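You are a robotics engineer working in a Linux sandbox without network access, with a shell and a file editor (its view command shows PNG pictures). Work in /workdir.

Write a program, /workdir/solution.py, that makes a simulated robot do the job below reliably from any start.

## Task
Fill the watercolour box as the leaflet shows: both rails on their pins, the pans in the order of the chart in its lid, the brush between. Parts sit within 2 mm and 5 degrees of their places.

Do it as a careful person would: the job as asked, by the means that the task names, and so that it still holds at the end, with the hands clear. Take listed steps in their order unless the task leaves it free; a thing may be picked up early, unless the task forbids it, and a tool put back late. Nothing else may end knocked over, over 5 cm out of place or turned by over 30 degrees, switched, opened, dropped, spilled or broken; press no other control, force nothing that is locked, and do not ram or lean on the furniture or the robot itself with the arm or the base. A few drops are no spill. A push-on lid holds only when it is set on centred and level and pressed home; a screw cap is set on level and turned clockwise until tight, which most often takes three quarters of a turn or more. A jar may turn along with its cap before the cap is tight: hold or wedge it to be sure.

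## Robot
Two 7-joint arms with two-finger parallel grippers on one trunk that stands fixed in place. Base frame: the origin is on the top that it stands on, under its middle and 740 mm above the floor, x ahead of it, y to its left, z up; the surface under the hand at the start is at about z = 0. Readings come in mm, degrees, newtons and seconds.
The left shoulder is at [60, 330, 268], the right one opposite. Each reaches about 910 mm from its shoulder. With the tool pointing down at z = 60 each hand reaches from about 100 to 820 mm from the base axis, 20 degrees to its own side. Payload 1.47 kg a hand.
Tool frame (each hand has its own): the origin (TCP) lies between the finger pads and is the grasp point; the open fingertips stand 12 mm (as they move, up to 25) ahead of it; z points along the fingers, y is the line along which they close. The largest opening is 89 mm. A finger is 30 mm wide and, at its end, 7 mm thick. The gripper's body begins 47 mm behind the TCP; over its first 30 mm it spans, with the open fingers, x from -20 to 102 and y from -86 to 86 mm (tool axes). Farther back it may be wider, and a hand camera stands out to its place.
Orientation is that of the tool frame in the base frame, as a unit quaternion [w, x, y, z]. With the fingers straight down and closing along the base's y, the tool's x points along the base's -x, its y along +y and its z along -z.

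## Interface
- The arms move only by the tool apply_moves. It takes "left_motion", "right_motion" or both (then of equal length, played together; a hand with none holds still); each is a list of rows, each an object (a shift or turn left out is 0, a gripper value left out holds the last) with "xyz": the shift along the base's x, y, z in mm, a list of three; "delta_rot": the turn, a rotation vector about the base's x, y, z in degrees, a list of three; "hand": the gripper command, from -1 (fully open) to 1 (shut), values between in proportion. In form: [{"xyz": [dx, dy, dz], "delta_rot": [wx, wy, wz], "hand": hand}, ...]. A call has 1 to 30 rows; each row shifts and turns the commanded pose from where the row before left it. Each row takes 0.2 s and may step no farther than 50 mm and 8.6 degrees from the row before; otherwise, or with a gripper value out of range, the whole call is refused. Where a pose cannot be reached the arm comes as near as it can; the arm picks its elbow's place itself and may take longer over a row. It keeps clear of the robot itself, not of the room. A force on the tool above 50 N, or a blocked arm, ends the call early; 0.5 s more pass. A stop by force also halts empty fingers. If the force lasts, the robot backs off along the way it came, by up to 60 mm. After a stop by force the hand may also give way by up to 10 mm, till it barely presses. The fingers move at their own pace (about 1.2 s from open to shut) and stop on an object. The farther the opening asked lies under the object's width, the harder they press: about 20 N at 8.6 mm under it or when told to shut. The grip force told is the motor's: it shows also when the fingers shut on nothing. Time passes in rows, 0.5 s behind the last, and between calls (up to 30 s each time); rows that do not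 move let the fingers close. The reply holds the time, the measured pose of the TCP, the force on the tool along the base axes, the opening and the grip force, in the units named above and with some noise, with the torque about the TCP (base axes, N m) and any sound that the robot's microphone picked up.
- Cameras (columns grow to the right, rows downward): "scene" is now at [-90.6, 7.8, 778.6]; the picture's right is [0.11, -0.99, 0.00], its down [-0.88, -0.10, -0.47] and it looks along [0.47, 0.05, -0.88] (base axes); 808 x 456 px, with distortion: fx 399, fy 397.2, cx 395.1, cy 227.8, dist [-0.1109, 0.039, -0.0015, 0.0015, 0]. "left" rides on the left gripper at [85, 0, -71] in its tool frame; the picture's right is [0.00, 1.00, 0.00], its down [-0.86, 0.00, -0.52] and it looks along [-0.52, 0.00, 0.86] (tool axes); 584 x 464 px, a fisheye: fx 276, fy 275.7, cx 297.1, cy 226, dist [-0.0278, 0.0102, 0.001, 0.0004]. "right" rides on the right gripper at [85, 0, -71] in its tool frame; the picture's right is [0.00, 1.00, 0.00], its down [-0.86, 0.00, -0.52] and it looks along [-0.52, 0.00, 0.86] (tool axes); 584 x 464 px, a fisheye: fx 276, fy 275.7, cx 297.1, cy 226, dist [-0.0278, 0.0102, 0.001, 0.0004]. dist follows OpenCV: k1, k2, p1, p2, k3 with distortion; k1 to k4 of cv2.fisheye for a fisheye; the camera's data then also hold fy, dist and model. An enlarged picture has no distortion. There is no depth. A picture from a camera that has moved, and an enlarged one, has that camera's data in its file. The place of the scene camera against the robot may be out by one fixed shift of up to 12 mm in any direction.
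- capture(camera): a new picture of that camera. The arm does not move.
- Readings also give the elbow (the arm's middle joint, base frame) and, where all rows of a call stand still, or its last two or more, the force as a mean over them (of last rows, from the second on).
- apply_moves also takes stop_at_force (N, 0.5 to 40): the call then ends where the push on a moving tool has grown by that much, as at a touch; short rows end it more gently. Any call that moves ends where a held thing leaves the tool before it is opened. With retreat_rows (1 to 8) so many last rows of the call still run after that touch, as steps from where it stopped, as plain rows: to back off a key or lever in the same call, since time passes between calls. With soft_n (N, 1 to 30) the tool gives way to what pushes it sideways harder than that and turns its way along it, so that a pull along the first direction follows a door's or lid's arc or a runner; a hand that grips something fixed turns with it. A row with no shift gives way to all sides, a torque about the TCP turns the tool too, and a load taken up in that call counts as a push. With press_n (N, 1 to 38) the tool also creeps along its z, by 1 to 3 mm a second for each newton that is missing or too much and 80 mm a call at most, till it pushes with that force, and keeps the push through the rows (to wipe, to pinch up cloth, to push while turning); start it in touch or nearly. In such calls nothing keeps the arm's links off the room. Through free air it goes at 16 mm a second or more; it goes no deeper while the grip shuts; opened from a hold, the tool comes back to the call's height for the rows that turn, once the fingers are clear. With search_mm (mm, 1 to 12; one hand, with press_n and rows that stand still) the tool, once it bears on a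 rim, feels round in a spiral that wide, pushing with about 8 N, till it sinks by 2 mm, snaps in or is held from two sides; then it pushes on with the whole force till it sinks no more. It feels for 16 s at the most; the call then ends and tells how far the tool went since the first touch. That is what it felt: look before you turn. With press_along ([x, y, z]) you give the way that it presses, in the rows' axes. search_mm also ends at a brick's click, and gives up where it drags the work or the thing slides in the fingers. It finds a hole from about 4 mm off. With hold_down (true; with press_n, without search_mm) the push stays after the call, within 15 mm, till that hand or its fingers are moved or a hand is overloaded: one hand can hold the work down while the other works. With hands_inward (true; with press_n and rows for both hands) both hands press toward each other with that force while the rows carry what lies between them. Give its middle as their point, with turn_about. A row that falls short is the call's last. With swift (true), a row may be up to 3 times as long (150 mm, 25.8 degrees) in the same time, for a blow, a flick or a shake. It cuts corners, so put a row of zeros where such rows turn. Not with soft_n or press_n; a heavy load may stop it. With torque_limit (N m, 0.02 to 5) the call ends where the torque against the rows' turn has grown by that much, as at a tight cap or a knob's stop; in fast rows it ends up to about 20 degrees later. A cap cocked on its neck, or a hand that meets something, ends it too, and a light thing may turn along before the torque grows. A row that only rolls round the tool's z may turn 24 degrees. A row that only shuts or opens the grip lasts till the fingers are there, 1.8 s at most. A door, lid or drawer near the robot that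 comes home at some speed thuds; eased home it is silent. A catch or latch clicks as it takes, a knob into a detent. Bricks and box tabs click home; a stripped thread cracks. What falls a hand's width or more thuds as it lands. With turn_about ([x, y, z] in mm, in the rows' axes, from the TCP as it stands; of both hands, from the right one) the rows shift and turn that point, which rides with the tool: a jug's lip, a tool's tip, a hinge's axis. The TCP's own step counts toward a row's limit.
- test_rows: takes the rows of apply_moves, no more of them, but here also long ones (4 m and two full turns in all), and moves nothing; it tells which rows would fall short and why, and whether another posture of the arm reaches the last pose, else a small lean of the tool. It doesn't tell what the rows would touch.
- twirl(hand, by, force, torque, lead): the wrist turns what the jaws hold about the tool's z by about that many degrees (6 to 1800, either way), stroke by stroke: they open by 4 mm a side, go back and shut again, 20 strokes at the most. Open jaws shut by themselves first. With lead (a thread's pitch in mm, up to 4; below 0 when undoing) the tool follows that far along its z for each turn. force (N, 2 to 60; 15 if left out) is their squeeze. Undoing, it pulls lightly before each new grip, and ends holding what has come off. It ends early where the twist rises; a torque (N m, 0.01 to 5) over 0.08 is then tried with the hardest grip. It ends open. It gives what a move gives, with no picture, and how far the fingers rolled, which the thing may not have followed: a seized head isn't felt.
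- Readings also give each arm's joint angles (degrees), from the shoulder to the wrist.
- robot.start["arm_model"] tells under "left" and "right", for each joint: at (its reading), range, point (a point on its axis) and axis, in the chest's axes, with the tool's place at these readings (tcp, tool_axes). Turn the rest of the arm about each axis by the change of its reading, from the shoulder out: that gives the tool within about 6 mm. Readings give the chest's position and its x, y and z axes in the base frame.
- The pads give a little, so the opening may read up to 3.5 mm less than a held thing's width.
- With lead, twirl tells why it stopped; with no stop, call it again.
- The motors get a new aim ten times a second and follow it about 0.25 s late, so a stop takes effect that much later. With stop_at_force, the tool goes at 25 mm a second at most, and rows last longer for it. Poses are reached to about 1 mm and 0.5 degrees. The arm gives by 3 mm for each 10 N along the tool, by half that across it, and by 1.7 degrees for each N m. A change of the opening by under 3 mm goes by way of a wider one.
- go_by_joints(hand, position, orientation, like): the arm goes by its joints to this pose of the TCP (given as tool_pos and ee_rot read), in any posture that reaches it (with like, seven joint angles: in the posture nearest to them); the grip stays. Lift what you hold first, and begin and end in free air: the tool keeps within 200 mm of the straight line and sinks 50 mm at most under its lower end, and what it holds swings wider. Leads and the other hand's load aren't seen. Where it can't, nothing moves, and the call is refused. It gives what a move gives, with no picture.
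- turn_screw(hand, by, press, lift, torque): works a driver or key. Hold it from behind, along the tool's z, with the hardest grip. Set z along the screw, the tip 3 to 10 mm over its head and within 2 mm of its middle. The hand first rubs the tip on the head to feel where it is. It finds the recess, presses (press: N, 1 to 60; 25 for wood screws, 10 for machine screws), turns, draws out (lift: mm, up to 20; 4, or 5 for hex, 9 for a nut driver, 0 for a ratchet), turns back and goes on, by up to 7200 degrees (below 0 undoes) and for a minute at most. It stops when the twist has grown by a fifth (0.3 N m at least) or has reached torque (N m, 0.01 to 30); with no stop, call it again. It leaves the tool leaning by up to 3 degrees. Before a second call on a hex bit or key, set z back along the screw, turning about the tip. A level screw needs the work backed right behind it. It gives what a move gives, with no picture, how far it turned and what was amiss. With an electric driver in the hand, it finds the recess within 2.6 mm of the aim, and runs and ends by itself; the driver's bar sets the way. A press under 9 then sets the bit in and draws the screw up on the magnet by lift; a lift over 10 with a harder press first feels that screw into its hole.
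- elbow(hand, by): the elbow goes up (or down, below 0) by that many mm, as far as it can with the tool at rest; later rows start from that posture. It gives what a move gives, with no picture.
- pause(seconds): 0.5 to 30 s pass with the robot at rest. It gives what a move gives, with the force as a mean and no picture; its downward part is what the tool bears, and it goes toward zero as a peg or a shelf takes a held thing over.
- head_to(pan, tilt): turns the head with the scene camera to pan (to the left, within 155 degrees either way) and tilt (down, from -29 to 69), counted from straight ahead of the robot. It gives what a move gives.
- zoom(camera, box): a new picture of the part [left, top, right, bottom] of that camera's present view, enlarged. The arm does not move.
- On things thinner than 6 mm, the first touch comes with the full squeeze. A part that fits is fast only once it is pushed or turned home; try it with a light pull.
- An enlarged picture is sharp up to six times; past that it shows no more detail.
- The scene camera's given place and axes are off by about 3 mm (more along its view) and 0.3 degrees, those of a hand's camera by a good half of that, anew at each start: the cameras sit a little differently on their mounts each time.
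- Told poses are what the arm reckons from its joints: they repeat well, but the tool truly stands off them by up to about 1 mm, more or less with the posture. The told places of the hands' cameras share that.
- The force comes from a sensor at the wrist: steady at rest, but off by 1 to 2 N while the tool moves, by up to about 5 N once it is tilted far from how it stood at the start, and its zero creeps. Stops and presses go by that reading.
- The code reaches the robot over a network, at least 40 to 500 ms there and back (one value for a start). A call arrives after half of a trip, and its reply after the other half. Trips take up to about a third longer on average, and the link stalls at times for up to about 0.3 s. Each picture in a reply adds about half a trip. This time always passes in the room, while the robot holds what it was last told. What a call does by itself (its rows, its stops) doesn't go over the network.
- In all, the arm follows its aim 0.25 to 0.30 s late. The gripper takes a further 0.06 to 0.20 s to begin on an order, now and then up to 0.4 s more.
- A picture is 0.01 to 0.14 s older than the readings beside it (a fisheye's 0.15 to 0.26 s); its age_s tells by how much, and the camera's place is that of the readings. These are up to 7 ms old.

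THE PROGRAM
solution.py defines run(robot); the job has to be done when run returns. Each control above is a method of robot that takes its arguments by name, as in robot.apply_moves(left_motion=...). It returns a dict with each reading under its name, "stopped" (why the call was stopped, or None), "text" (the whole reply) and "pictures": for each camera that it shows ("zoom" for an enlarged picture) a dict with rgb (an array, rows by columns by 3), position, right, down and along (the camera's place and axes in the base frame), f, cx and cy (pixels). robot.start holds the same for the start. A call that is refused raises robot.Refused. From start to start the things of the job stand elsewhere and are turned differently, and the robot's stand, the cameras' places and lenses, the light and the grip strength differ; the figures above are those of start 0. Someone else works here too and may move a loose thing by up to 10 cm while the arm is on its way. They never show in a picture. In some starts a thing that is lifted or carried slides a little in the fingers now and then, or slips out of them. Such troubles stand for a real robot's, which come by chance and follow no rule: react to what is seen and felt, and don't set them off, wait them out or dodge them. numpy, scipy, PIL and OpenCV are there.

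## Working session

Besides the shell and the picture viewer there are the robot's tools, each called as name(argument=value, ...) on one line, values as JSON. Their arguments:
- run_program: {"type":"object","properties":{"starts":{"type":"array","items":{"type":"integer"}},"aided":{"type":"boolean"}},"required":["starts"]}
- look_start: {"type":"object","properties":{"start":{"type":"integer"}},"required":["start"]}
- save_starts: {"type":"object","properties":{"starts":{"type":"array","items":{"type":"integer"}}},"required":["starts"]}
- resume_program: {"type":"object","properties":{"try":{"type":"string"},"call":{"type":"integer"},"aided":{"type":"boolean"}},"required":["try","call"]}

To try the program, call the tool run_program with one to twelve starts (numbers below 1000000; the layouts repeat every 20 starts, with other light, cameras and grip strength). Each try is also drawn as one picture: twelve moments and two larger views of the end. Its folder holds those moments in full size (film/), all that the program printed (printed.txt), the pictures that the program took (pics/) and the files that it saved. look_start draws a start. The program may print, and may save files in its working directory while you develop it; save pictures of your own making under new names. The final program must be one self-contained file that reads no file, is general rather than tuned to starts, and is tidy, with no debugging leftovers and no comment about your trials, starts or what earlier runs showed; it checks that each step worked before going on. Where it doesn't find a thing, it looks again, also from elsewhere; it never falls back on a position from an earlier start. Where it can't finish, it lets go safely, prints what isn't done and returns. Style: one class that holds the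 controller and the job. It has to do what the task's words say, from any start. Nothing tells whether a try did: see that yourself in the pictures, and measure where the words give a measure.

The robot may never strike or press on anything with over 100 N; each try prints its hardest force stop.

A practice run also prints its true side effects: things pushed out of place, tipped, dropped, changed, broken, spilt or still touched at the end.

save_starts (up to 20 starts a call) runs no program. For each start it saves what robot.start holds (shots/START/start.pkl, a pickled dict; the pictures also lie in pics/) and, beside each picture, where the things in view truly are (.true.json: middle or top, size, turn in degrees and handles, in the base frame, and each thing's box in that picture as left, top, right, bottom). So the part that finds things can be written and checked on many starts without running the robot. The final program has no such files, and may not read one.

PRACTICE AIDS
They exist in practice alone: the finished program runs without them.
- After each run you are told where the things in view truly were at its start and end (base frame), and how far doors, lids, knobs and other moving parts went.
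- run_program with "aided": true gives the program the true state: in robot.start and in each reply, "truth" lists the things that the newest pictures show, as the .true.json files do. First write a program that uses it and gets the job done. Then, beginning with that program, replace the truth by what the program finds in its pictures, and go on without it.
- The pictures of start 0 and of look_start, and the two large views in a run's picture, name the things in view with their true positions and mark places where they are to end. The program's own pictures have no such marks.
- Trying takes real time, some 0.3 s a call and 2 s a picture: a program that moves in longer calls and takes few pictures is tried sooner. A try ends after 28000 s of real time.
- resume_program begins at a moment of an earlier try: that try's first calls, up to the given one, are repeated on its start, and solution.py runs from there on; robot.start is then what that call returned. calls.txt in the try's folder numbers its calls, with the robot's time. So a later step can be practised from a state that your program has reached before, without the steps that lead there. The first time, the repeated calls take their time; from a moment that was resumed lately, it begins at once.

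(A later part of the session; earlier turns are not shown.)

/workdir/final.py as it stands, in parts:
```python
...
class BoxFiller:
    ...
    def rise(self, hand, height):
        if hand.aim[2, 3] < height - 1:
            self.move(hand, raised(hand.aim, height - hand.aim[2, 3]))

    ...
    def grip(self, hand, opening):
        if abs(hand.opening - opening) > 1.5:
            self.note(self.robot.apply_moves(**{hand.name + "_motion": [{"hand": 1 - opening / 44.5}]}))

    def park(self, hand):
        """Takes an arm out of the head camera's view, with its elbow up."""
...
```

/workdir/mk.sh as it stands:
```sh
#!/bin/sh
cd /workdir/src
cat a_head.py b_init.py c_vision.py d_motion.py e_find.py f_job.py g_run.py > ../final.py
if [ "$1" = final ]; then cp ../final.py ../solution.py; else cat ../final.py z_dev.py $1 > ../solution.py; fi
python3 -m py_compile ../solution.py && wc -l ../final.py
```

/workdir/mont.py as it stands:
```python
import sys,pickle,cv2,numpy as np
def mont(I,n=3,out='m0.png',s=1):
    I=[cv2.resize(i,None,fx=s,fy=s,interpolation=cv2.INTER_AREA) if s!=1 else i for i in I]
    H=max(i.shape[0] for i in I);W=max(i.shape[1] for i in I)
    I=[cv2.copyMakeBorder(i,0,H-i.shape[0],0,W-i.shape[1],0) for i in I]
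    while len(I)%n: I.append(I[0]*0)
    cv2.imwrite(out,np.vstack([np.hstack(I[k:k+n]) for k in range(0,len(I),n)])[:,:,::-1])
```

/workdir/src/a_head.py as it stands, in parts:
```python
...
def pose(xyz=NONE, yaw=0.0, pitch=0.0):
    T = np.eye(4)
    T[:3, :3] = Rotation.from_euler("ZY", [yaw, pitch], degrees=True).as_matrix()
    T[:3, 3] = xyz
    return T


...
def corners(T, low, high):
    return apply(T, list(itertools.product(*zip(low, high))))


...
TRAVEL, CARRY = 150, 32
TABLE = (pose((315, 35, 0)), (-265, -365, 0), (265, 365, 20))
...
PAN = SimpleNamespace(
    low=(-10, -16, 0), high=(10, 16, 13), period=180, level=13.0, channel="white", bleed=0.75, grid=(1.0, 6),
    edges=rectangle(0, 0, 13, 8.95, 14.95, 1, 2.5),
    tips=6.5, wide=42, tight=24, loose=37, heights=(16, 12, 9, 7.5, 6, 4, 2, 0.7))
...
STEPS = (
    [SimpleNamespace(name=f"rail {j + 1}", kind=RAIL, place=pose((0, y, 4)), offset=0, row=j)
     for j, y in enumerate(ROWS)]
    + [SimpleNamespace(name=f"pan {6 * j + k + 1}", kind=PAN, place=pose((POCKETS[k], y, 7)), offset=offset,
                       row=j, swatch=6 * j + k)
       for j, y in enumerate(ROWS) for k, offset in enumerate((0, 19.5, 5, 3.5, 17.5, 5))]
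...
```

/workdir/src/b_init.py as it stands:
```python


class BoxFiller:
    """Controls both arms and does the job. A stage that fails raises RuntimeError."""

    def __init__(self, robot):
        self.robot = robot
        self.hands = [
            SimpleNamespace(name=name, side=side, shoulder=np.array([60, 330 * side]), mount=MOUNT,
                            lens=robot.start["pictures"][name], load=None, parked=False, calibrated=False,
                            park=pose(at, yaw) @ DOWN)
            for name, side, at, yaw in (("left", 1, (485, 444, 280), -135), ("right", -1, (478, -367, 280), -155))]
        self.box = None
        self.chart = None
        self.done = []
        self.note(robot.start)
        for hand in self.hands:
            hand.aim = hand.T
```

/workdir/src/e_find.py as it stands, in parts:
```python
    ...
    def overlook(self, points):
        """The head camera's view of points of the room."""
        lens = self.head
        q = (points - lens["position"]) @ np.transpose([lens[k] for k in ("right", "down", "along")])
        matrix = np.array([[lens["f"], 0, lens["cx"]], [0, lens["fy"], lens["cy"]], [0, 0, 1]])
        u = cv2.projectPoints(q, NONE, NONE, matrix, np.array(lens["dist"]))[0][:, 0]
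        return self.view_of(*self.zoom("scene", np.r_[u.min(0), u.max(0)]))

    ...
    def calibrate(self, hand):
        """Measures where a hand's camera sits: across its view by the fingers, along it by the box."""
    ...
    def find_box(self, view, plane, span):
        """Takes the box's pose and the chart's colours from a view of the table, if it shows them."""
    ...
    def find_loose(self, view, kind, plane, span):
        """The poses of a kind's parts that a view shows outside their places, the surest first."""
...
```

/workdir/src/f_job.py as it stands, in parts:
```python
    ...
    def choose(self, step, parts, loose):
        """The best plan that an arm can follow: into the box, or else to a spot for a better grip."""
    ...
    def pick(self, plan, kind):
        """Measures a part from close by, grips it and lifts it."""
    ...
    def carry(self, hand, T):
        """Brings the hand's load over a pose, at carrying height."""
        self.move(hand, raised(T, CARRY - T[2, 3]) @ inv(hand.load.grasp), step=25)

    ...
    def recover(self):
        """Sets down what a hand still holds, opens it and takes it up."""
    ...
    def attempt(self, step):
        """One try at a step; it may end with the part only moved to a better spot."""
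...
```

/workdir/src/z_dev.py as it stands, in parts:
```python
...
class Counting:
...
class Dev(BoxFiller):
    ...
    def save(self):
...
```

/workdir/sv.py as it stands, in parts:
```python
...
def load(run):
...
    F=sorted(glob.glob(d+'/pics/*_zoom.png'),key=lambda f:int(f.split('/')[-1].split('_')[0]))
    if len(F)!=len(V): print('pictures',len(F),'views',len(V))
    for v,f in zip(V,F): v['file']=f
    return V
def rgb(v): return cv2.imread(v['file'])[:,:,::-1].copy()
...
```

```bash
cd /workdir; cat src/f_job.py src/g_run.py src/z_dev.py; cat off.py sv.py
```

```text
    # ---------------------------------------------------------------- choosing a grip

    @staticmethod
    def hold(kind, offset=0.0, yaw=0, lean=0):
        """A grip as the tool's pose in the part's frame, with the width that it spans."""
        width = 2 * kind.high[1 if yaw % 180 == 0 else 0]
        side = np.copysign(1, lean)
        corner = pose((offset, 0, 3.5 if lean else kind.tips), yaw) @ pose((side * (45 - abs(lean)) / 3, 0, 0), pitch=lean)
        return corner @ pose((-15 * side, 0, fingertip(width))) @ DOWN, width

    @staticmethod
    def outline(opening):
        """Points on the fingers, their links and the camera, in the tool's frame."""
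        half, tip = opening / 2, fingertip(opening)
        return np.array([(x, s * (half + out), tip - back) for s in (-1, 1) for x in np.linspace(-16, 16, 7)
                         for out, back in ((0, 0), (7, 0), (12.5, 12), (40, 70))]
                        + [(102, y, -61) for y in (-25, 0, 25)])

    def free_spot(self, kind, near, obstacles):
        """A pose on the bare table that both hands reach, close to a pose."""
        spots = [pose((x, y, 0), yaw_of(self.box)) for x in range(150, 440, 20) for y in range(-220, 260, 20)
                 if all(240 < norm((x, y) - hand.shoulder) < 660 for hand in self.hands)]
        ring = [(x, y, 5) for x in np.linspace(kind.low[0], kind.high[0], 7) for y in (kind.low[1], 0, kind.high[1])]
        return max(spots, key=lambda T: min(gap(apply(T, ring), obstacles), 40) - 0.03 * norm((T - near)[:2, 3]))

    def route(self, plan):
        """The tool's poses from above a part to above where it is to go."""
        taken, given = plan.part @ plan.grip, plan.goal @ plan.grip
        above = taken @ pose(-55 * EZ)
        return [raised(above, TRAVEL - above[2, 3]), above, taken, raised(taken, CARRY - plan.part[2, 3]),
                raised(given, CARRY - plan.goal[2, 3]), given]

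    def cost(self, plan, kind, obstacles):
        """How near a plan comes to the arm's limits, to other things and to the leaflet."""
        route = self.route(plan)
        radius, _, _, turn, _, _ = np.transpose([self.polar(plan.hand, T) for T in route])
        if radius.min() < 190 or radius.max() > 715 or np.abs(turn).max() > 168:
            return np.inf
        hand = self.outline(plan.width + kind.wide - 2 * kind.high[1])
        carried = np.vstack([hand, corners(inv(plan.grip), kind.low, kind.high)])
        swept = np.vstack([apply(T, carried) for T in [route[2]] + self.arc(plan.hand, route[3], route[4], 6)])
        other_arm = norm(route[2][:2, 3] - plan.hand.shoulder * (1, -1))
        return (np.abs(radius - 440).max() / 15 + max(0, np.abs(turn).max() - 130) / 2 + max(0, 230 - other_arm)
                + abs(wrap(yaw_of(route[3]) - yaw_of(route[4]))) / 20
                + 60 * np.exp(-gap(apply(route[2], hand), obstacles) / 5) + 40 * np.exp(-gap(swept, [LEAFLET]) / 12))

    def choose(self, step, parts, loose):
        """The best plan that an arm can follow: into the box, or else to a spot for a better grip."""
        kind, plans = step.kind, []
        for part in parts:
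            obstacles = [block for block in loose if norm((block[0] - part)[:2, 3]) > 10]
            obstacles.append((self.box, BOX.low, BOX.high))
            spot = self.free_spot(kind, part, obstacles + [(part, kind.low, kind.high)])
            ways = [(self.box @ step.place, yaw / 30, self.hold(kind, step.offset, yaw)) for yaw in (0, 180)]
            ways += [(spot, 70 + abs(lean) / 3 + yaw % 180 / 9, self.hold(kind, 0, yaw, lean))
                     for yaw in range(0, 360, 90 if kind is PAN else 180)
                     for lean in ((0, 20, -20, 30, 45) if kind is PAN else (0,))]
            for hand, flip, (goal, extra, (grip, width)) in itertools.product(
                    self.hands, range(0, 360, kind.period), ways):
                plan = SimpleNamespace(hand=hand, part=part @ pose(yaw=flip), goal=goal, grip=grip, width=width,
                                       final=goal is not spot)
                plans.append((extra + self.cost(plan, kind, obstacles), plan))
        for cost, plan in sorted(plans, key=lambda pair: pair[0])[:40]:
            if np.isfinite(cost) and self.reaches(plan.hand, self.route(plan)):
                return plan
        raise RuntimeError(f"no hand reaches {step.name}")

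    # ---------------------------------------------------------------- handling a part

    def pick(self, plan, kind):
        """Measures a part from close by, grips it and lifts it."""
        hand, part = plan.hand, plan.part
        high, above = self.route(plan)[:2]
        self.move(hand, high)
        self.grip(hand, plan.width + kind.wide - 2 * kind.high[1])
        self.move(hand, above)
        view = self.look(hand, corners(part, np.subtract(kind.low, (22, 22, 0)), np.add(kind.high, (22, 22, 0))))
        part = self.match(view, kind, part, 22)
        self.move(hand, part @ plan.grip @ pose(-25 * EZ))
        view = self.look(hand, corners(part, np.subtract(kind.low, (4, 4, 0)), np.add(kind.high, (4, 4, 0))))
        part = self.match(view, kind, part, 4, 0)
        part = pose(part[:3, 3], yaw_of(part))
        if self.descend(hand, part @ plan.grip, (16, 10, 6, 3, 1, 0)) > 1.2:
            raise RuntimeError("the fingers met something on the way down")
        slip = between(part @ plan.grip, hand.T)
        self.grip(hand, plan.width + kind.tight - 2 * kind.high[1])
        hand.load = SimpleNamespace(kind=kind, width=plan.width, home=part,
                                    grasp=inv(plan.grip @ pose(slip[:3] * (1, 0, 1))))
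        if not self.holds(hand):
            raise RuntimeError("the grip missed")
        self.move(hand, raised(hand.aim, CARRY - part[2, 3]), step=15)

    @staticmethod
    def holds(hand):
        return hand.load is not None and -4 < hand.opening - hand.load.width < 2

    def carry(self, hand, T):
        """Brings the hand's load over a pose, at carrying height."""
        self.move(hand, raised(T, CARRY - T[2, 3]) @ inv(hand.load.grasp), step=25)

    def let_go(self, hand):
        """Opens the fingers a little and draws them back."""
        load, hand.load = hand.load, None
        self.grip(hand, load.width + load.kind.loose - 2 * load.kind.high[1])
        self.move(hand, hand.aim @ pose(-28 * EZ), step=10)

    def set_down(self, hand, T):
        """Sets the hand's load down at a pose on the table."""
        self.carry(hand, T)
        self.descend(hand, T @ inv(hand.load.grasp), (16, 12, 9, 6, 4, 2, 0.5))
        self.let_go(hand)

    def check_grasp(self, hand, view):
        """Measures how the load sits in the fingers."""
        load = hand.load
        guess = view.tool @ load.grasp
        spread = (3, 0.3, 0.1, 0.2, 0.2, 0.3) if load.kind is PAN else (3, 0.3, 1, 0.2, 2, 0.3)
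        seen = self.fit([view], load.kind, guess, spread, 3)
        moved = np.abs(between(guess, seen.T))
        if seen.share < 0.6 or moved.max() > (1 if load.kind is PAN else 2.5):
            raise RuntimeError("the part has slid in the fingers")
        return load.grasp @ pose(between(guess, seen.T)[:3] * (1, 0, 0))

    def hover(self, hand, step):
        """Measures a step's place and the load from above. Returns the place and the load's pose in the hand."""
        for _ in range(4):
            middle = self.box @ pose((-step.offset, *step.place[1:3, 3]))
            self.carry(hand, middle)
            before = self.box
            view = self.sight_box(hand)
            place = self.box @ step.place
            if np.abs(between(before, self.box)).max() > 15:
                continue
            if step.kind is PAN:
                self.carry(hand, place @ pose((-16 * np.sign(hand.load.grasp[0, 0]), 0, 0)))
                place, view = self.sight_pocket(hand, step)
            if place is not None:
                return place, self.check_grasp(hand, view)
        raise RuntimeError(f"the place of {step.name} cannot be made out")

    def insert(self, hand, step):
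        """Lowers the hand's load into its place and lets go. Returns that place."""
        for miss in ((0, 0), (0, 0), (1.2, 0), (-1.2, 0), (0, 1.2), (0, -1.2)):
            place, grasp = self.hover(hand, step)
            goal = place @ pose((*miss, 0)) @ inv(grasp)
            self.move(hand, raised(goal, CARRY - place[2, 3]), step=15)
            if self.descend(hand, goal, step.kind.heights) < step.kind.heights[-1] + 1.8:
                self.let_go(hand)
                return place
            self.move(hand, raised(goal, CARRY - place[2, 3]), step=15)
        raise RuntimeError(f"{step.name} does not go in")

    def sits(self, hand, step, place):
        """Whether the hand's camera shows the part that it has let go lying level in its place."""
        if step.kind is PAN:
            view = self.look(hand, corners(place, (-20, -22, 0), (20, 22, 13)))
        else:
            view = self.sight_box(hand)
            place = self.box @ step.place
        seen = self.fit([view], step.kind, place, (2, 2, 0.2, 3, 3, 3), 2.5)
        off = between(place, seen.T)
        return seen.share > 0.6 and norm(off[:2]) < 1.9 and norm(off[3:]) < 4

    def recover(self):
        """Sets down what a hand still holds, opens it and takes it up."""
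        for hand in self.hands:
            if self.holds(hand):
                self.move(hand, raised(hand.aim, max(0, CARRY - (hand.aim @ hand.load.grasp)[2, 3])), step=15)
                self.set_down(hand, hand.load.home)
            elif hand.load:
                self.grip(hand, max(hand.opening, hand.load.width) + 4)
                hand.load = None
            self.rise(hand, TRAVEL)

    # ---------------------------------------------------------------- the job

    def attempt(self, step):
        """One try at a step; it may end with the part only moved to a better spot."""
        plan = self.choose(step, *self.survey(step))
        if not plan.hand.calibrated:
            self.calibrate(plan.hand)
            self.rise(plan.hand, TRAVEL)
        self.pick(plan, step.kind)
        if not plan.final:
            plan.hand.load.home = plan.goal
            return self.set_down(plan.hand, plan.goal)
        if self.sits(plan.hand, step, self.insert(plan.hand, step)):
            self.done.append(step)

    def work(self):
        self.robot.head_to(pan=0, tilt=62)
        self.head = self.robot.capture(camera="scene")["pictures"]["scene"]
        for step in STEPS:
            for _ in range(8):
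                try:
                    self.attempt(step)
                except RuntimeError as trouble:
                    print(f"{step.name}: {trouble}")
                    self.recover()
                if step in self.done:
                    break
            else:
                print("Not done:", step.name)
                break
        for hand in self.hands:
            self.park(hand)


def run(robot):
    BoxFiller(robot).work()


import pickle, time, traceback
np.set_printoptions(precision=2, suppress=True, linewidth=200)
LOG = open('log.txt', 'w')
STG = open('stages.txt', 'w')
def log(*a): print(*a, file=LOG, flush=True)
def brief(T): return np.r_[T[:3, 3], yaw_of(T)]
NAMES = {id(BOX): 'box', id(RAIL): 'rail', id(PAN): 'pan', id(BRUSH): 'brush'}
class Counting:
    def __init__(s, robot): s.r = robot; s.n = 0; s.start = robot.start; s.Refused = robot.Refused; s.last = None
    def __getattr__(s, k):
        f = getattr(s.r, k)
        def g(**kw):
            s.n += 1; o = f(**kw); s.last = o
            if o.get('stopped'): log('   STOPPED', s.n, o['stopped'])
            return o
        return g
class Dev(BoxFiller):
    nview = 0; quiet = False
    def view_of(self, picture, place):
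        v = BoxFiller.view_of(picture, place); v.n = self.nview; self.nview += 1
        self.views.append(v); self.jpgs.append(self.robot.n)
        for old in self.views[:-3]:
            old.rgb = old.white = old.red = None
        return v
    def save(self):
        pickle.dump([dict(call=j, T=v.T, f=v.f, centre=v.centre, blocks=v.blocks, tool=getattr(v, 'tool', None)) for v, j in zip(self.views, self.jpgs)], open('views.pkl', 'wb'))
    def fit(self, views, kind, guess, spread, reach):
        f = super().fit(views, kind, guess, spread, reach)
        if not self.quiet: log(f'     fit v{[v.n for v in views]}', NAMES.get(id(kind), 'fingers'), brief(f.T), 'd', between(guess, f.T), f'share {f.share:.2f} n {f.count} c {f.contrast:.0f}')
        return f
    def match(self, view, kind, guess, *a, **k):
        q, self.quiet = self.quiet, True
        try: T = super().match(view, kind, guess, *a, **k)
        except RuntimeError: log(f'     match v{view.n}', NAMES[id(kind)], 'FAILED', brief(guess)); raise
        finally: self.quiet = q
        f = BoxFiller.fit(self, [view], kind, T, (.01,) * 6, .5)
        log(f'     match v{view.n}', NAMES[id(kind)], brief(T), 'd', between(guess, T), f'share {f.share:.2f} n {f.count}'); return T
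    def find_box(self, view, *a):
        self.quiet = True; r = super().find_box(view, *a); self.quiet = False
        log(f'   box v{view.n}', r, brief(self.box) if r else ''); return r
    def find_loose(self, view, kind, *a):
        self.quiet = True; r = super().find_loose(view, kind, *a); self.quiet = False
        log('   loose', NAMES[id(kind)], len(r), [tuple(int(x) for x in brief(T)[[0, 1, 3]]) for T in r] if len(r) < 5 else ''); return r
    def choose(self, step, *a):
        p = super().choose(step, *a)
        log('   plan', p.hand.name, 'final' if p.final else 'RELOCATE', brief(p.part), 'grip', self.polar(p.hand, p.part @ p.grip), 'goal', brief(p.goal), self.polar(p.hand, p.goal @ p.grip)[3]); return p
    def reaches(self, hand, route):
        r = super().reaches(hand, route)
        if not r: log('   unreachable', hand.name, self.robot.last['text'][:200].replace('\n', ' '))
        return r
    def descend(self, hand, goal, heights):
        self.stages = []; self.goal = goal; h = super().descend(hand, goal, heights)
        print('stages', ' | '.join(self.stages), file=STG, flush=True); self.goal = None
        log(f'    descend c{self.robot.n} left {h:.2f}', between(goal, hand.T), 'F', self.robot.last[hand.name + '_mean force']); return h
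    goal = None
    def move(self, hand, goal, *a, **k):
        F = super().move(hand, goal, *a, **k)
        if self.goal is not None:
            e = between(self.goal, hand.T); c = between(self.goal, goal)
            self.stages.append('%.1f,%.1f>%.1f,%.1f,%.1f f%.1f' % (c[0], c[1], e[0], e[1], -e[2], norm(F)))
        return F
    def check_grasp(self, hand, view):
        g = view.tool @ hand.load.grasp; f = BoxFiller.fit(self, [view], hand.load.kind, g, (4, 1, 4, 2, 10, 2), 4)
        log(f'     held v{view.n}', between(g, f.T), f'share {f.share:.2f}'); return super().check_grasp(hand, view)
    def grip(self, hand, w):
        super().grip(hand, w); log(f'    grip {w} -> {hand.opening}')
    def sits(self, hand, *a):
        r = super().sits(hand, *a); log('   sits', r)
        if not r: print('does not sit, call', self.robot.n)
        return r
    def attempt(self, step):
        log(f'== {step.name} call {self.robot.n} t {time.time() - self.t0:.0f}')
        try: return super().attempt(step)
        except RuntimeError as e: log('  TROUBLE', self.robot.n, e); raise
def run(robot):
    d = Dev(Counting(robot)); d.views = []; d.jpgs = []; d.t0 = time.time()
    try: d.work()
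    except Exception: print(traceback.format_exc()[-900:])
    finally: d.save(); print('calls', d.robot.n, 'real', round(time.time() - d.t0), 'done', len(d.done))
import pickle,glob,re,sys
exec(open('/workdir/final.py').read())
from sv import load,rgb
np.set_printoptions(precision=2,suppress=True,linewidth=190)
s=BoxFiller.__new__(BoxFiller)
def mk(d):
    v=s.view_of(dict(rgb=rgb(d),f=d['f'],cx=d['centre'][0],cy=d['centre'][1]),d['T']); v.blocks=d['blocks']; v.tool=d['tool']; return v
def brief(T): return np.r_[T[:3,3],yaw_of(T)]
def logged(run,pat):
    out=[]
    for l in open(glob.glob(f'/workdir/runs/{run}*')[0]+'/log.txt'):
        m=re.search(pat+r' \[([^\]]*)\]',l)
        if m: a=[float(x) for x in m.group(2).split()]; out.append((int(m.group(1)),pose(a[:3],a[3])))
    return out
"""sv.py RUN v1 v2 ... [s=scale] [n=cols]: montage of saved views"""
import sys,pickle,glob,cv2,numpy as np
from mont import mont
def load(run):
    d=glob.glob(f'/workdir/runs/{run}*')[0]; V=pickle.load(open(d+'/views.pkl','rb'))
    F=sorted(glob.glob(d+'/pics/*_zoom.png'),key=lambda f:int(f.split('/')[-1].split('_')[0]))
    if len(F)!=len(V): print('pictures',len(F),'views',len(V))
    for v,f in zip(V,F): v['file']=f
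    return V
def rgb(v): return cv2.imread(v['file'])[:,:,::-1].copy()
if __name__=='__main__':
    o=dict(a.split('=') for a in sys.argv[2:] if '=' in a); V=load(sys.argv[1]); I=[]
    for a in sys.argv[2:]:
        if '=' not in a:
            im=rgb(V[int(a)]); cv2.putText(im,a,(5,25),0,.9,(255,255,0),2); I.append(im)
    mont(I,int(o.get('n',min(3,len(I)))),'/workdir/m0.png',float(o.get('s',.7)))
```

```bash
cd /workdir; ls runs | tr '\n' ' '; echo; for d in runs/01[5-8]*; do echo "## $d"; grep -E "TROUBLE|STOPPED" $d/log.txt | cut -c1-220 | head -8; done; nproc
```

```text
002_start1 003_start0 004_start0 005_start0 006_start0 007_start0 008_start0 008_start1 008_start12 008_start5 008_start7 009_start0 010_start0 011_start5 012_start5 013_start12 013_start18 013_start4 013_start7 014_start0 015_start0 016_start1 016_start2 017_start1 017_start2 017_start3 017_start5 018_start1 018_start10 018_start3 018_start5 018_start6 018_start7 018_start8 018_start9 
## runs/015_start0
  TROUBLE 235 a thing is no longer where it was seen
  TROUBLE 243 a thing is no longer where it was seen
  TROUBLE 253 a thing is no longer where it was seen
  TROUBLE 263 a thing is no longer where it was seen
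  TROUBLE 273 a thing is no longer where it was seen
  TROUBLE 283 a thing is no longer where it was seen
  TROUBLE 293 a thing is no longer where it was seen
## runs/016_start1
  TROUBLE 174 the part has slid in the fingers
   STOPPED 333 stopped in row 3 (right hand): the force on the tool changed by as much as was asked; the commanded pose now lies on the row's line, as far along as the tool got
  TROUBLE 333 stopped in row 3 (right hand): the force on the tool changed by as much as was asked; the commanded pose now lies on the row's line, as far along as the tool got
  TROUBLE 388 a thing is no longer where it was seen
  TROUBLE 396 a thing is no longer where it was seen
  TROUBLE 404 a thing is no longer where it was seen
  TROUBLE 412 a thing is no longer where it was seen
  TROUBLE 420 a thing is no longer where it was seen
## runs/016_start2
  TROUBLE 142 the grip missed
  TROUBLE 162 pan 1 is not in sight
  TROUBLE 179 pan 1 is not in sight
  TROUBLE 196 pan 1 is not in sight
  TROUBLE 213 pan 1 is not in sight
  TROUBLE 230 pan 1 is not in sight
  TROUBLE 247 pan 1 is not in sight
## runs/017_start1
  TROUBLE 301 a thing is no longer where it was seen
  TROUBLE 456 no hand reaches pan 11
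  TROUBLE 469 no hand reaches pan 11
  TROUBLE 482 no hand reaches pan 11
  TROUBLE 495 no hand reaches pan 11
  TROUBLE 508 no hand reaches pan 11
  TROUBLE 521 no hand reaches pan 11
  TROUBLE 534 no hand reaches pan 11
## runs/017_start2
  TROUBLE 447 no hand reaches pan 11
  TROUBLE 460 no hand reaches pan 11
  TROUBLE 473 no hand reaches pan 11
  TROUBLE 486 no hand reaches pan 11
  TROUBLE 499 no hand reaches pan 11
  TROUBLE 512 no hand reaches pan 11
  TROUBLE 525 no hand reaches pan 11
  TROUBLE 538 no hand reaches pan 11
## runs/017_start3
   STOPPED 38 stopped in row 4 (right hand): the held thing left the tool; the commanded pose is now the measured one
  TROUBLE 38 stopped in row 4 (right hand): the held thing left the tool; the commanded pose is now the measured one
  TROUBLE 286 a thing is no longer where it was seen
  TROUBLE 294 a thing is no longer where it was seen
  TROUBLE 302 a thing is no longer where it was seen
  TROUBLE 310 a thing is no longer where it was seen
  TROUBLE 318 a thing is no longer where it was seen
  TROUBLE 326 a thing is no longer where it was seen
## runs/017_start5
  TROUBLE 478 no hand reaches pan 11
  TROUBLE 491 no hand reaches pan 11
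  TROUBLE 504 no hand reaches pan 11
  TROUBLE 517 no hand reaches pan 11
  TROUBLE 530 no hand reaches pan 11
  TROUBLE 543 no hand reaches pan 11
  TROUBLE 556 no hand reaches pan 11
  TROUBLE 569 no hand reaches pan 11
## runs/018_start1
  TROUBLE 158 a thing is no longer where it was seen
## runs/018_start10
  TROUBLE 501 no hand reaches pan 11
  TROUBLE 542 no hand reaches pan 11
  TROUBLE 583 no hand reaches pan 11
  TROUBLE 624 no hand reaches pan 11
  TROUBLE 665 no hand reaches pan 11
  TROUBLE 706 no hand reaches pan 11
  TROUBLE 747 no hand reaches pan 11
  TROUBLE 788 no hand reaches pan 11
## runs/018_start3
  TROUBLE 206 the part has slid in the fingers
   STOPPED 307 stopped in row 7 (left hand): the held thing left the tool; the commanded pose is now the measured one
  TROUBLE 307 stopped in row 7 (left hand): the held thing left the tool; the commanded pose is now the measured one
## runs/018_start5
  TROUBLE 102 the part has slid in the fingers
   STOPPED 111 stopped in row 3 (left hand): the force on the tool changed by as much as was asked; the commanded pose now lies on the row's line, as far along as the tool got
## runs/018_start6
  TROUBLE 30 the part has slid in the fingers
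  TROUBLE 58 the part has slid in the fingers
  TROUBLE 141 rail 1 does not go in
   STOPPED 180 stopped in row 3 (left hand): the force on the tool changed by as much as was asked; the commanded pose now lies on the row's line, as far along as the tool got
  TROUBLE 180 stopped in row 3 (left hand): the force on the tool changed by as much as was asked; the commanded pose now lies on the row's line, as far along as the tool got
   STOPPED 228 stopped in row 3 (left hand): the force on the tool changed by as much as was asked; the commanded pose now lies on the row's line, as far along as the tool got
  TROUBLE 228 stopped in row 3 (left hand): the force on the tool changed by as much as was asked; the commanded pose now lies on the row's line, as far along as the tool got
   STOPPED 259 stopped in row 1 (left hand): the held thing left the tool; the commanded pose is now the measured one
## runs/018_start7
   STOPPED 132 stopped in row 25 (right hand): the held thing left the tool; the commanded pose is now the measured one
  TROUBLE 132 stopped in row 25 (right hand): the held thing left the tool; the commanded pose is now the measured one
  TROUBLE 147 the fingers met something on the way down
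  TROUBLE 160 the fingers met something on the way down
  TROUBLE 173 the fingers met something on the way down
  TROUBLE 186 the fingers met something on the way down
  TROUBLE 199 the fingers met something on the way down
  TROUBLE 212 the fingers met something on the way down
## runs/018_start8
  TROUBLE 207 the part has slid in the fingers
  TROUBLE 452 the part has slid in the fingers
## runs/018_start9
2
```

```bash
cd /workdir; ls runs/018_start7 runs/018_start7/film | head -40; cat runs/018_start7/printed.txt | head -30; grep -n "" runs/018_start7/log.txt | sed -n '1,90p' | cut -c1-200
```

```text
runs/018_start7:
calls.txt
film
film.png
log.txt
pics
printed.txt
solution.py
stages.txt
views.pkl

runs/018_start7/film:
00_0s.png
01_21s.png
02_44s.png
03_62s.png
04_88s.png
05_113s.png
06_144s.png
07_180s.png
08_224s.png
09_268s.png
10_332s.png
11_407s.png
pan 2: stopped in row 25 (right hand): the held thing left the tool; the commanded pose is now the measured one
pan 2: the fingers met something on the way down
pan 2: the fingers met something on the way down
pan 2: the fingers met something on the way down
pan 2: the fingers met something on the way down
pan 2: the fingers met something on the way down
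pan 2: the fingers met something on the way down
pan 2: the fingers met something on the way down
Not done: pan 2
calls 228 real 354 done 3
1:== rail 1 call 2 t 2
2:   box v0 True [275.68  80.24   0.   -96.34]
3:   loose rail 2 [(475, -154, 79), (437, 272, -90)]
4:   loose pan 13 
5:   loose brush 1 [(493, 299, -88)]
6:   plan left final [437.64 272.89   0.   -90.3 ] grip [381.94  -8.6   27.8   98.3    0.     0.  ] goal [306.    76.87   4.   -96.34] 129.48241647886698
7:    grip 40 -> 39.7
8:     fit v[1] fingers [275.26  81.85  82.93 -96.35] d [ 1.35 -0.99 -2.13  0.   -0.    0.09] share 0.90 n 38 c 98
9:     match v2 box [274.47  68.74  -0.55 -96.25] d [11.56  0.07 -0.55 -0.03 -0.01  0.08] share 0.99 n 122
10:     fit v[2] box [274.47  68.74  -0.56 -96.25] d [ 0.   -0.   -0.56 -0.02 -0.01  0.  ] share 0.99 n 122 c 130
11:    grip 52.0 -> 51.5
12:     match v3 rail [434.95 263.33  -0.03 -90.13] d [ 9.58 -2.65 -0.03 -0.01  0.12  0.17] share 0.65 n 129
13:     match v4 rail [435.3  262.95  -0.22 -90.12] d [ 0.37  0.36 -0.18 -0.08 -0.06  0.01] share 0.84 n 168
14:    descend c26 left 0.22 [ 0.15 -0.1  -0.22  0.    0.    0.2 ] F [0.44, -0.14, 0.24]
15:    grip 31.0 -> 39.0
16:     match v5 box [274.38  69.23   0.02 -96.26] d [-0.48 -0.14  0.02 -0.02 -0.04 -0.01] share 1.00 n 107
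17:     held v5 [ 0.01 -0.19  0.17  0.03  0.21  0.05] share 0.85
18:     fit v[5] rail [303.91  65.67  33.15 -95.85] d [ 0.01 -0.18  0.16  0.02  0.21  0.06] share 0.85 n 162 c 37
19:    descend c38 left 2.98 [-0.07 -0.11 -2.98  0.16 -0.01 -0.26] F [0.48, -0.54, 0.05]
20:    grip 42.5 -> 42.2
21:     match v6 box [274.54  69.31  -0.07 -96.23] d [-0.09  0.14 -0.07 -0.06 -0.1   0.03] share 1.00 n 116
22:     fit v[6] rail [304.49  66.15   3.85 -96.41] d [-0.12 -0.38 -0.15 -0.03  0.02 -0.18] share 0.86 n 173 c 51
23:   sits True
24:== rail 2 call 41 t 64
25:   box v7 True [275.77  80.24   0.   -96.32]
26:   loose rail 1 [(475, -154, 79)]
27:   loose pan 13 
28:   loose brush 1 [(493, 299, -88)]
29:   plan right final [ 475.31 -154.23    0.   -100.63] grip [450.97  22.94  27.8   56.43   0.     0.  ] goal [245.45  83.6    4.   -96.32] 17.827233934938192
30:    grip 40 -> 39.7
31:     fit v[8] fingers [275.88  79.36  77.14 -96.46] d [-0.91  0.29  2.55 -0.   -0.    0.02] share 0.90 n 38 c 79
32:     match v9 box [274.71  69.17  -0.42 -96.13] d [11.12  0.17 -0.42  0.    0.12  0.19] share 0.97 n 114
33:     fit v[9] box [274.72  69.18  -0.43 -96.14] d [-0.01  0.   -0.43 -0.    0.08 -0.01] share 0.97 n 120 c 132
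34:    grip 52.0 -> 51.5
35:     match v10 rail [ 472.93 -164.98    0.14 -100.39] d [11.   -0.35  0.14 -0.01  0.28  0.24] share 0.81 n 162
36:     match v11 rail [ 472.66 -164.85    0.15 -100.42] d [-0.08 -0.29  0.   -0.01  0.03 -0.03] share 0.83 n 167
37:    descend c64 left -0.15 [ 0.12 -0.19  0.15  0.09  0.07  0.13] F [0.19, -0.01, 0.19]
38:    grip 31.0 -> 38.7
39:     match v12 box [275.63  69.4   -1.23 -96.35] d [-0.32  0.89 -1.23  0.35 -0.2  -0.22] share 0.94 n 73
40:     held v12 [ 0.29 -0.16 -0.02  0.23  0.22 -0.06] share 0.81
41:     fit v[12] rail [244.56  71.84  32.13 -96.18] d [ 0.29 -0.17 -0.02  0.02  0.22 -0.05] share 0.82 n 131 c 22
42:    descend c76 left 3.05 [ 0.26  0.31 -3.05 -0.01 -0.16 -0.19] F [0.24, 0.17, -0.21]
43:    grip 42.5 -> 42.2
44:     match v13 box [274.81  69.72   0.11 -96.12] d [-0.23 -0.85  0.11  0.03  0.01  0.23] share 1.00 n 88
45:     fit v[13] rail [245.35  73.09   3.99 -96.04] d [-0.21  0.85 -0.01 -0.03  0.24  0.08] share 0.84 n 168 c 39
46:   sits True
47:== pan 1 call 79 t 121
48:   box v14 True [276.11  80.29  -0.   -96.32]
49:   loose pan 13 
50:   loose brush 1 [(493, 299, -88)]
51:   plan left final [279.99 288.84   0.   -77.16] grip [223.81 -10.6   31.4  113.44   0.     0.  ] goal [312.87 135.07   7.   -96.32] 121.30661999703318
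52:    grip 42 -> 42.2
53:     match v15 pan [276.09 278.03  -0.38 -76.69] d [ 9.67 -6.21 -0.38 -0.   -0.05  0.46] share 1.00 n 32
54:     match v16 pan [276.13 278.08  -0.54 -76.71] d [-0.04  0.05 -0.16 -0.01  0.01 -0.02] share 1.00 n 32
55:    descend c95 left -0.05 [-0.08 -0.05  0.05  0.14  0.18 -0.11] F [-0.04, -0.24, 0.09]
56:    grip 24 -> 32.0
57:     match v17 box [274.71  69.17  -0.27 -96.21] d [11.21 -0.17 -0.27 -0.03 -0.09  0.11] share 1.00 n 106
58:     fit v[18] rail [304.79  66.37   3.91 -96.4 ] d [-0.47 -0.29 -0.09  0.03 -0.09 -0.2 ] share 0.60 n 25 c 0
59:     held v18 [ 0.44 -0.04 -0.18  0.13 -0.34 -0.26] share 1.00
60:     fit v[18] pan [309.49 107.26  31.93 -96.41] d [ 0.18 -0.05 -0.03  0.04 -0.   -0.12] share 1.00 n 22 c 136
61:    descend c110 left 0.14 [ 0.2   0.15 -0.14 -0.01 -0.16 -0.08] F [0.04, -0.38, 0.0]
62:    grip 37 -> 36.8
63:     fit v[19] pan [311.34 124.59   6.74 -96.53] d [-0.09  0.01 -0.07 -0.14  0.05 -0.13] share 1.00 n 32 c 184
64:   sits True
65:== pan 2 call 113 t 166
66:   box v20 True [276.06  80.28  -0.   -96.32]
67:   loose pan 12 
68:   loose brush 1 [(493, 299, -88)]
69:   plan right final [ 389.29 -123.65    0.     79.43] grip [ 402.07   34.12   31.4  -134.69    0.      0.  ] goal [310.24 111.81   7.   -96.32] 24.102287314655655
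70:    grip 42 -> 42.2
71:     match v21 pan [ 388.3  -135.27   -0.33   79.64] d [-11.61  -1.16  -0.33   0.     0.     0.21] share 1.00 n 32
72:     match v22 pan [ 388.37 -135.61   -0.24   79.75] d [-0.32 -0.13  0.09 -0.01  0.06  0.11] share 0.97 n 31
73:    descend c129 left -0.25 [0.21 0.71 0.25 0.   0.   0.14] F [0.23, 0.21, 0.18]
74:    grip 24 -> 32.0
75:   STOPPED 132 stopped in row 25 (right hand): the held thing left the tool; the commanded pose is now the measured one
76:  TROUBLE 132 stopped in row 25 (right hand): the held thing left the tool; the commanded pose is now the measured one
77:    grip 36 -> 35.8
78:== pan 2 call 134 t 199
79:   box v23 True [276.18  80.29  -0.   -96.31]
80:   loose pan 12 
81:   loose brush 1 [(493, 299, -88)]
82:   plan right final [ 323.56   99.09    0.   -101.43] grip [485.31  57.65  31.4   20.92   0.     0.  ] goal [310.36 111.82   7.   -96.31] 24.12254367766741
83:    grip 42 -> 41.9
84:     match v24 pan [311.3  124.67   6.03 -96.37] d [-22.64 -17.09   6.03  -0.04  -0.08   5.06] share 1.00 n 32
85:     match v25 pan [311.41 124.8    6.89 -96.37] d [-0.14  0.1   0.86  0.    0.01  0.  ] share 1.00 n 32
86:    descend c147 left 8.41 [ 0.44  2.32 -8.41 -0.4   0.1   0.12] F [2.72, 0.25, 4.21]
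87:  TROUBLE 147 the fingers met something on the way down
88:== pan 2 call 148 t 224
89:   box v26 True [275.96  80.27  -0.   -96.32]
90:   loose pan 12 
```

```bash
cd /workdir; sed -n '14,62p' runs/018_start6/log.txt | cut -c1-180; sed -n '56,75p' runs/018_start6/calls.txt | cut -c1-200
```

```text
    descend c26 left -0.04 [ 0.05  0.23  0.04 -0.09  0.08 -0.08] F [-0.67, -0.11, -0.15]
    grip 31.0 -> 38.8
     match v5 box [287.34  54.17   0.3  -95.37] d [-0.85  0.    0.3  -0.03 -0.05 -0.04] share 1.00 n 109
     held v5 [-0.92  3.43 -1.17 -0.19 -1.95 -0.38] share 0.43
     fit v[5] rail [317.43  50.98  30.69 -95.26] d [-0.94  0.02 -1.15  0.02 -1.93  0.  ] share 0.32 n 50 c 0
  TROUBLE 30 the part has slid in the fingers
    grip 43.0 -> 42.5
== rail 1 call 32 t 61
   box v6 True [285.71  55.28   0.   -95.19]
   loose rail 2 [(417, 281, 86), (316, 52, 84)]
   loose pan 14 
   loose brush 1 [(493, 231, -92)]
   plan left final [417.78 281.6    0.   -93.48] grip [361.04  -7.7   27.8   94.22   0.     0.  ] goal [316.09  52.52   4.   -95.19] 132.10361874271427
    grip 40 -> 40.0
     fit v[7] fingers [286.34  55.89  82.88 -95.16] d [ 0.4   0.2  -2.58 -0.01 -0.    0.15] share 0.88 n 37 c 84
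     match v8 box [287.5   53.67  -0.7  -95.51] d [ 1.44  1.92 -0.7   0.05 -0.01 -0.32] share 0.96 n 123
     fit v[8] box [287.5   53.67  -0.69 -95.51] d [ 0.    0.01 -0.69  0.04 -0.01 -0.  ] share 0.96 n 123 c 130
    grip 52.0 -> 52.1
     match v9 rail [419.86 281.12  -0.16 -93.76] d [ 0.35  2.1  -0.16  0.03  0.09 -0.28] share 0.66 n 131
     match v10 rail [420.24 280.79  -0.11 -93.8 ] d [ 0.3   0.4   0.06 -0.02  0.01 -0.03] share 0.84 n 169
    descend c54 left -0.19 [ 0.3  -0.06  0.19 -0.24  0.09 -0.15] F [-0.28, -0.18, 0.26]
    grip 31.0 -> 38.8
     match v11 box [287.56  54.31  -0.31 -95.51] d [-0.64  0.   -0.31  0.07  0.01 -0.  ] share 1.00 n 107
     held v11 [-0.42  0.25  2.1  -0.21  2.1  -0.8 ] share 0.52
     fit v[11] rail [317.72  50.91  33.12 -95.44] d [-0.33 -0.42  1.42  0.03  1.69  0.09] share 0.50 n 95 c 0
  TROUBLE 58 the part has slid in the fingers
    descend c67 left 0.70 [ 0.11  0.03 -0.7   0.16 -0.17  0.01] F [-0.29, 0.15, -0.14]
    grip 42.5 -> 42.8
== rail 1 call 70 t 123
   box v12 True [285.71  55.28   0.   -95.19]
   loose rail 2 [(416, 243, 86), (316, 52, 84)]
   loose pan 14 
   loose brush 1 [(493, 231, -92)]
   plan left final [416.09 243.99   0.   -93.82] grip [366.33 -13.58  27.8   99.76   0.     0.  ] goal [316.08  52.52   4.   -95.19] 132.10271878340097
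    grip 52.0 -> 51.5
     match v13 rail [417.53 242.86  -0.15 -94.11] d [ 1.03  1.52 -0.15  0.02  0.03 -0.29] share 0.66 n 131
     match v14 rail [417.73 242.81  -0.15 -94.1 ] d [ 0.04  0.2  -0.01 -0.01  0.15  0.01] share 0.87 n 174
    descend c86 left -0.04 [ 0.05 -0.64  0.04 -0.17 -0.16 -0.21] F [-0.23, -0.14, -0.22]
    grip 31.0 -> 38.8
     match v15 box [287.38  54.46  -0.18 -95.51] d [ 0.67  1.74 -0.18  0.08  0.02 -0.32] share 1.00 n 106
     held v15 [-0.18 -0.14 -0.19 -0.28  0.47 -0.18] share 0.81
     fit v[15] rail [315.86  52.53  31.75 -95.2 ] d [-0.17 -0.09 -0.19 -0.04  0.46 -0.13] share 0.82 n 153 c 48
    descend c96 left 8.15 [-0.12 -0.12 -8.15 -0.25 -0.07  0.  ] F [-1.23, 0.83, 2.89]
     match v16 box [287.47  54.55  -0.1  -95.53] d [-0.1   0.08 -0.1   0.07  0.02 -0.02] share 1.00 n 106
     held v16 [-0.22 -0.04 -0.2  -0.03  0.36 -0.1 ] share 0.81
     fit v[16] rail [317.32  51.86  31.94 -95.68] d [-0.22 -0.03 -0.2  -0.01  0.37 -0.09] share 0.79 n 144 c 33
    descend c105 left 8.15 [ 0.03 -0.22 -8.15 -0.25 -0.07 -0.02] F [-1.36, 0.92, 2.47]
     match v17 box [287.45  54.61   0.03 -95.56] d [-0.05 -0.03  0.03  0.07  0.   -0.03] share 1.00 n 107
     held v17 [-0.17 -0.14 -0.14 -0.12  0.38 -0.21] share 0.85
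56 108.7 s apply_moves
57 112.3 s apply_moves
58 112.7 s zoom
59 114.6 s apply_moves
60 118.1 s apply_moves
61 120.1 s apply_moves
62 121.6 s apply_moves
63 123.1 s apply_moves
64 124.6 s apply_moves
65 126.2 s apply_moves
66 127.7 s apply_moves
67 129.2 s apply_moves
68 130.8 s apply_moves
69 132.8 s apply_moves
70 134.7 s apply_moves
71 137.2 s apply_moves
72 138.4 s go_by_joints
73 138.8 s zoom
74 145.1 s test_rows
75 147.6 s apply_moves
```

View /workdir/runs/018_start7/film/11_407s.png

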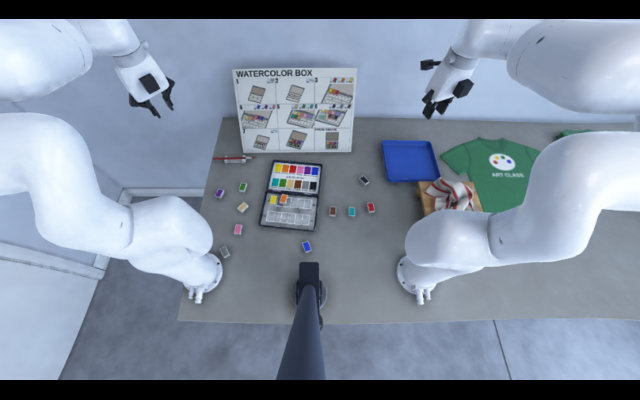

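```bash
cd /workdir; python3 sv.py 018_start7 23 24 21 17 n=2 s=0.9; sed -n '1,3p' runs/018_start7/calls.txt; python3 - <<'E'
from sv import *
V=load('018_start7')
for i in (23,24,21,17): print(rgb(V[i]).shape, V[i]['f'])
E
```

```text
1 1.3 s head_to
2 1.5 s capture
3 6.2 s apply_moves
(455, 808, 3) 800.5
(584, 584, 3) 1080.6
(584, 584, 3) 1097.2
(584, 584, 3) 306.8
```

View /workdir/m0.png

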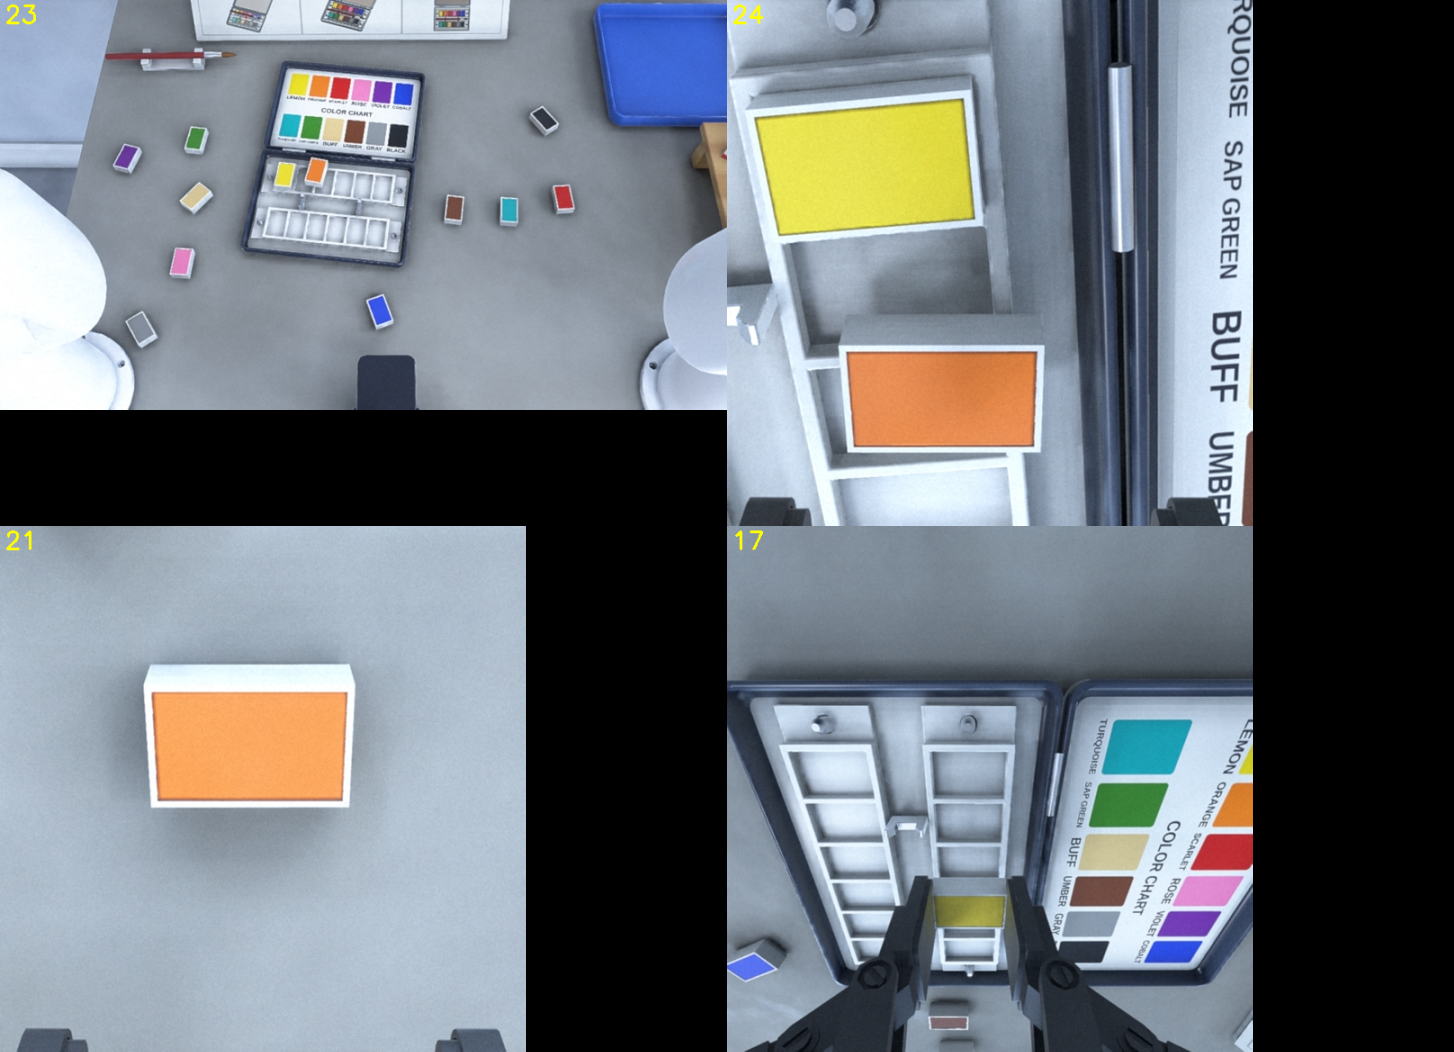

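```bash
cd /workdir; cat > src/x_drop.py <<'E'

def run(robot):
    d = Dev(Counting(robot)); d.views = []; d.jpgs = []; d.t0 = time.time()
    rng = np.random.default_rng(int(abs(robot.start['left_tool_pos'][0]) * 10))
    try:
        d.robot.head_to(pan=0, tilt=62)
        d.head = d.robot.capture(camera="scene")["pictures"]["scene"]
        for step in STEPS[:4]:
            for _ in range(3):
                try: d.attempt(step)
                except RuntimeError as e: d.recover()
                if step in d.done: break
        for h in d.hands: d.park(h)
        view = d.overlook(corners(*TABLE)); d.find_box(view, TABLE[0], TABLE[2][:2])
        pans = d.find_loose(view, PAN, TABLE[0], TABLE[2][:2])[:10]
        spots = [(95 + 2, 45, 0), (-95 - 5, -30, 0), (95 + 6, -10, 20), (50, -67 - 4, 10), (-30, -67 - 9, 0), (92 - 4, -40, 15), (-22, 20, 20), (30, -3, 30), (-20, -35, 25), (40, 75, 0)]
        for T, s in zip(pans, spots):
            try:
                plan = d.choose(STEPS[4], [T], [(P, PAN.low, PAN.high) for P in pans])
                if not plan.hand.calibrated: d.calibrate(plan.hand); d.rise(plan.hand, TRAVEL)
                d.pick(plan, PAN); h = plan.hand
                d.carry(h, d.box @ pose((s[0] + rng.normal() * 1.5, s[1] + rng.normal() * 1.5, 0), s[2] * rng.uniform(-1, 1)))
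                h.load = None; d.grip(h, 37); d.rise(h, TRAVEL); d.park(h)
                print('dropped', s, d.robot.n)
            except RuntimeError as e: print(e); d.recover()
        for h in d.hands: d.park(h)
        d.overlook(corners(d.box, (-150, -120, 0), (150, 120, 0)))
    except Exception: print(traceback.format_exc()[-900:])
    finally: d.save()
E
./mk.sh x_drop.py
```

```text
786 ../final.py
```

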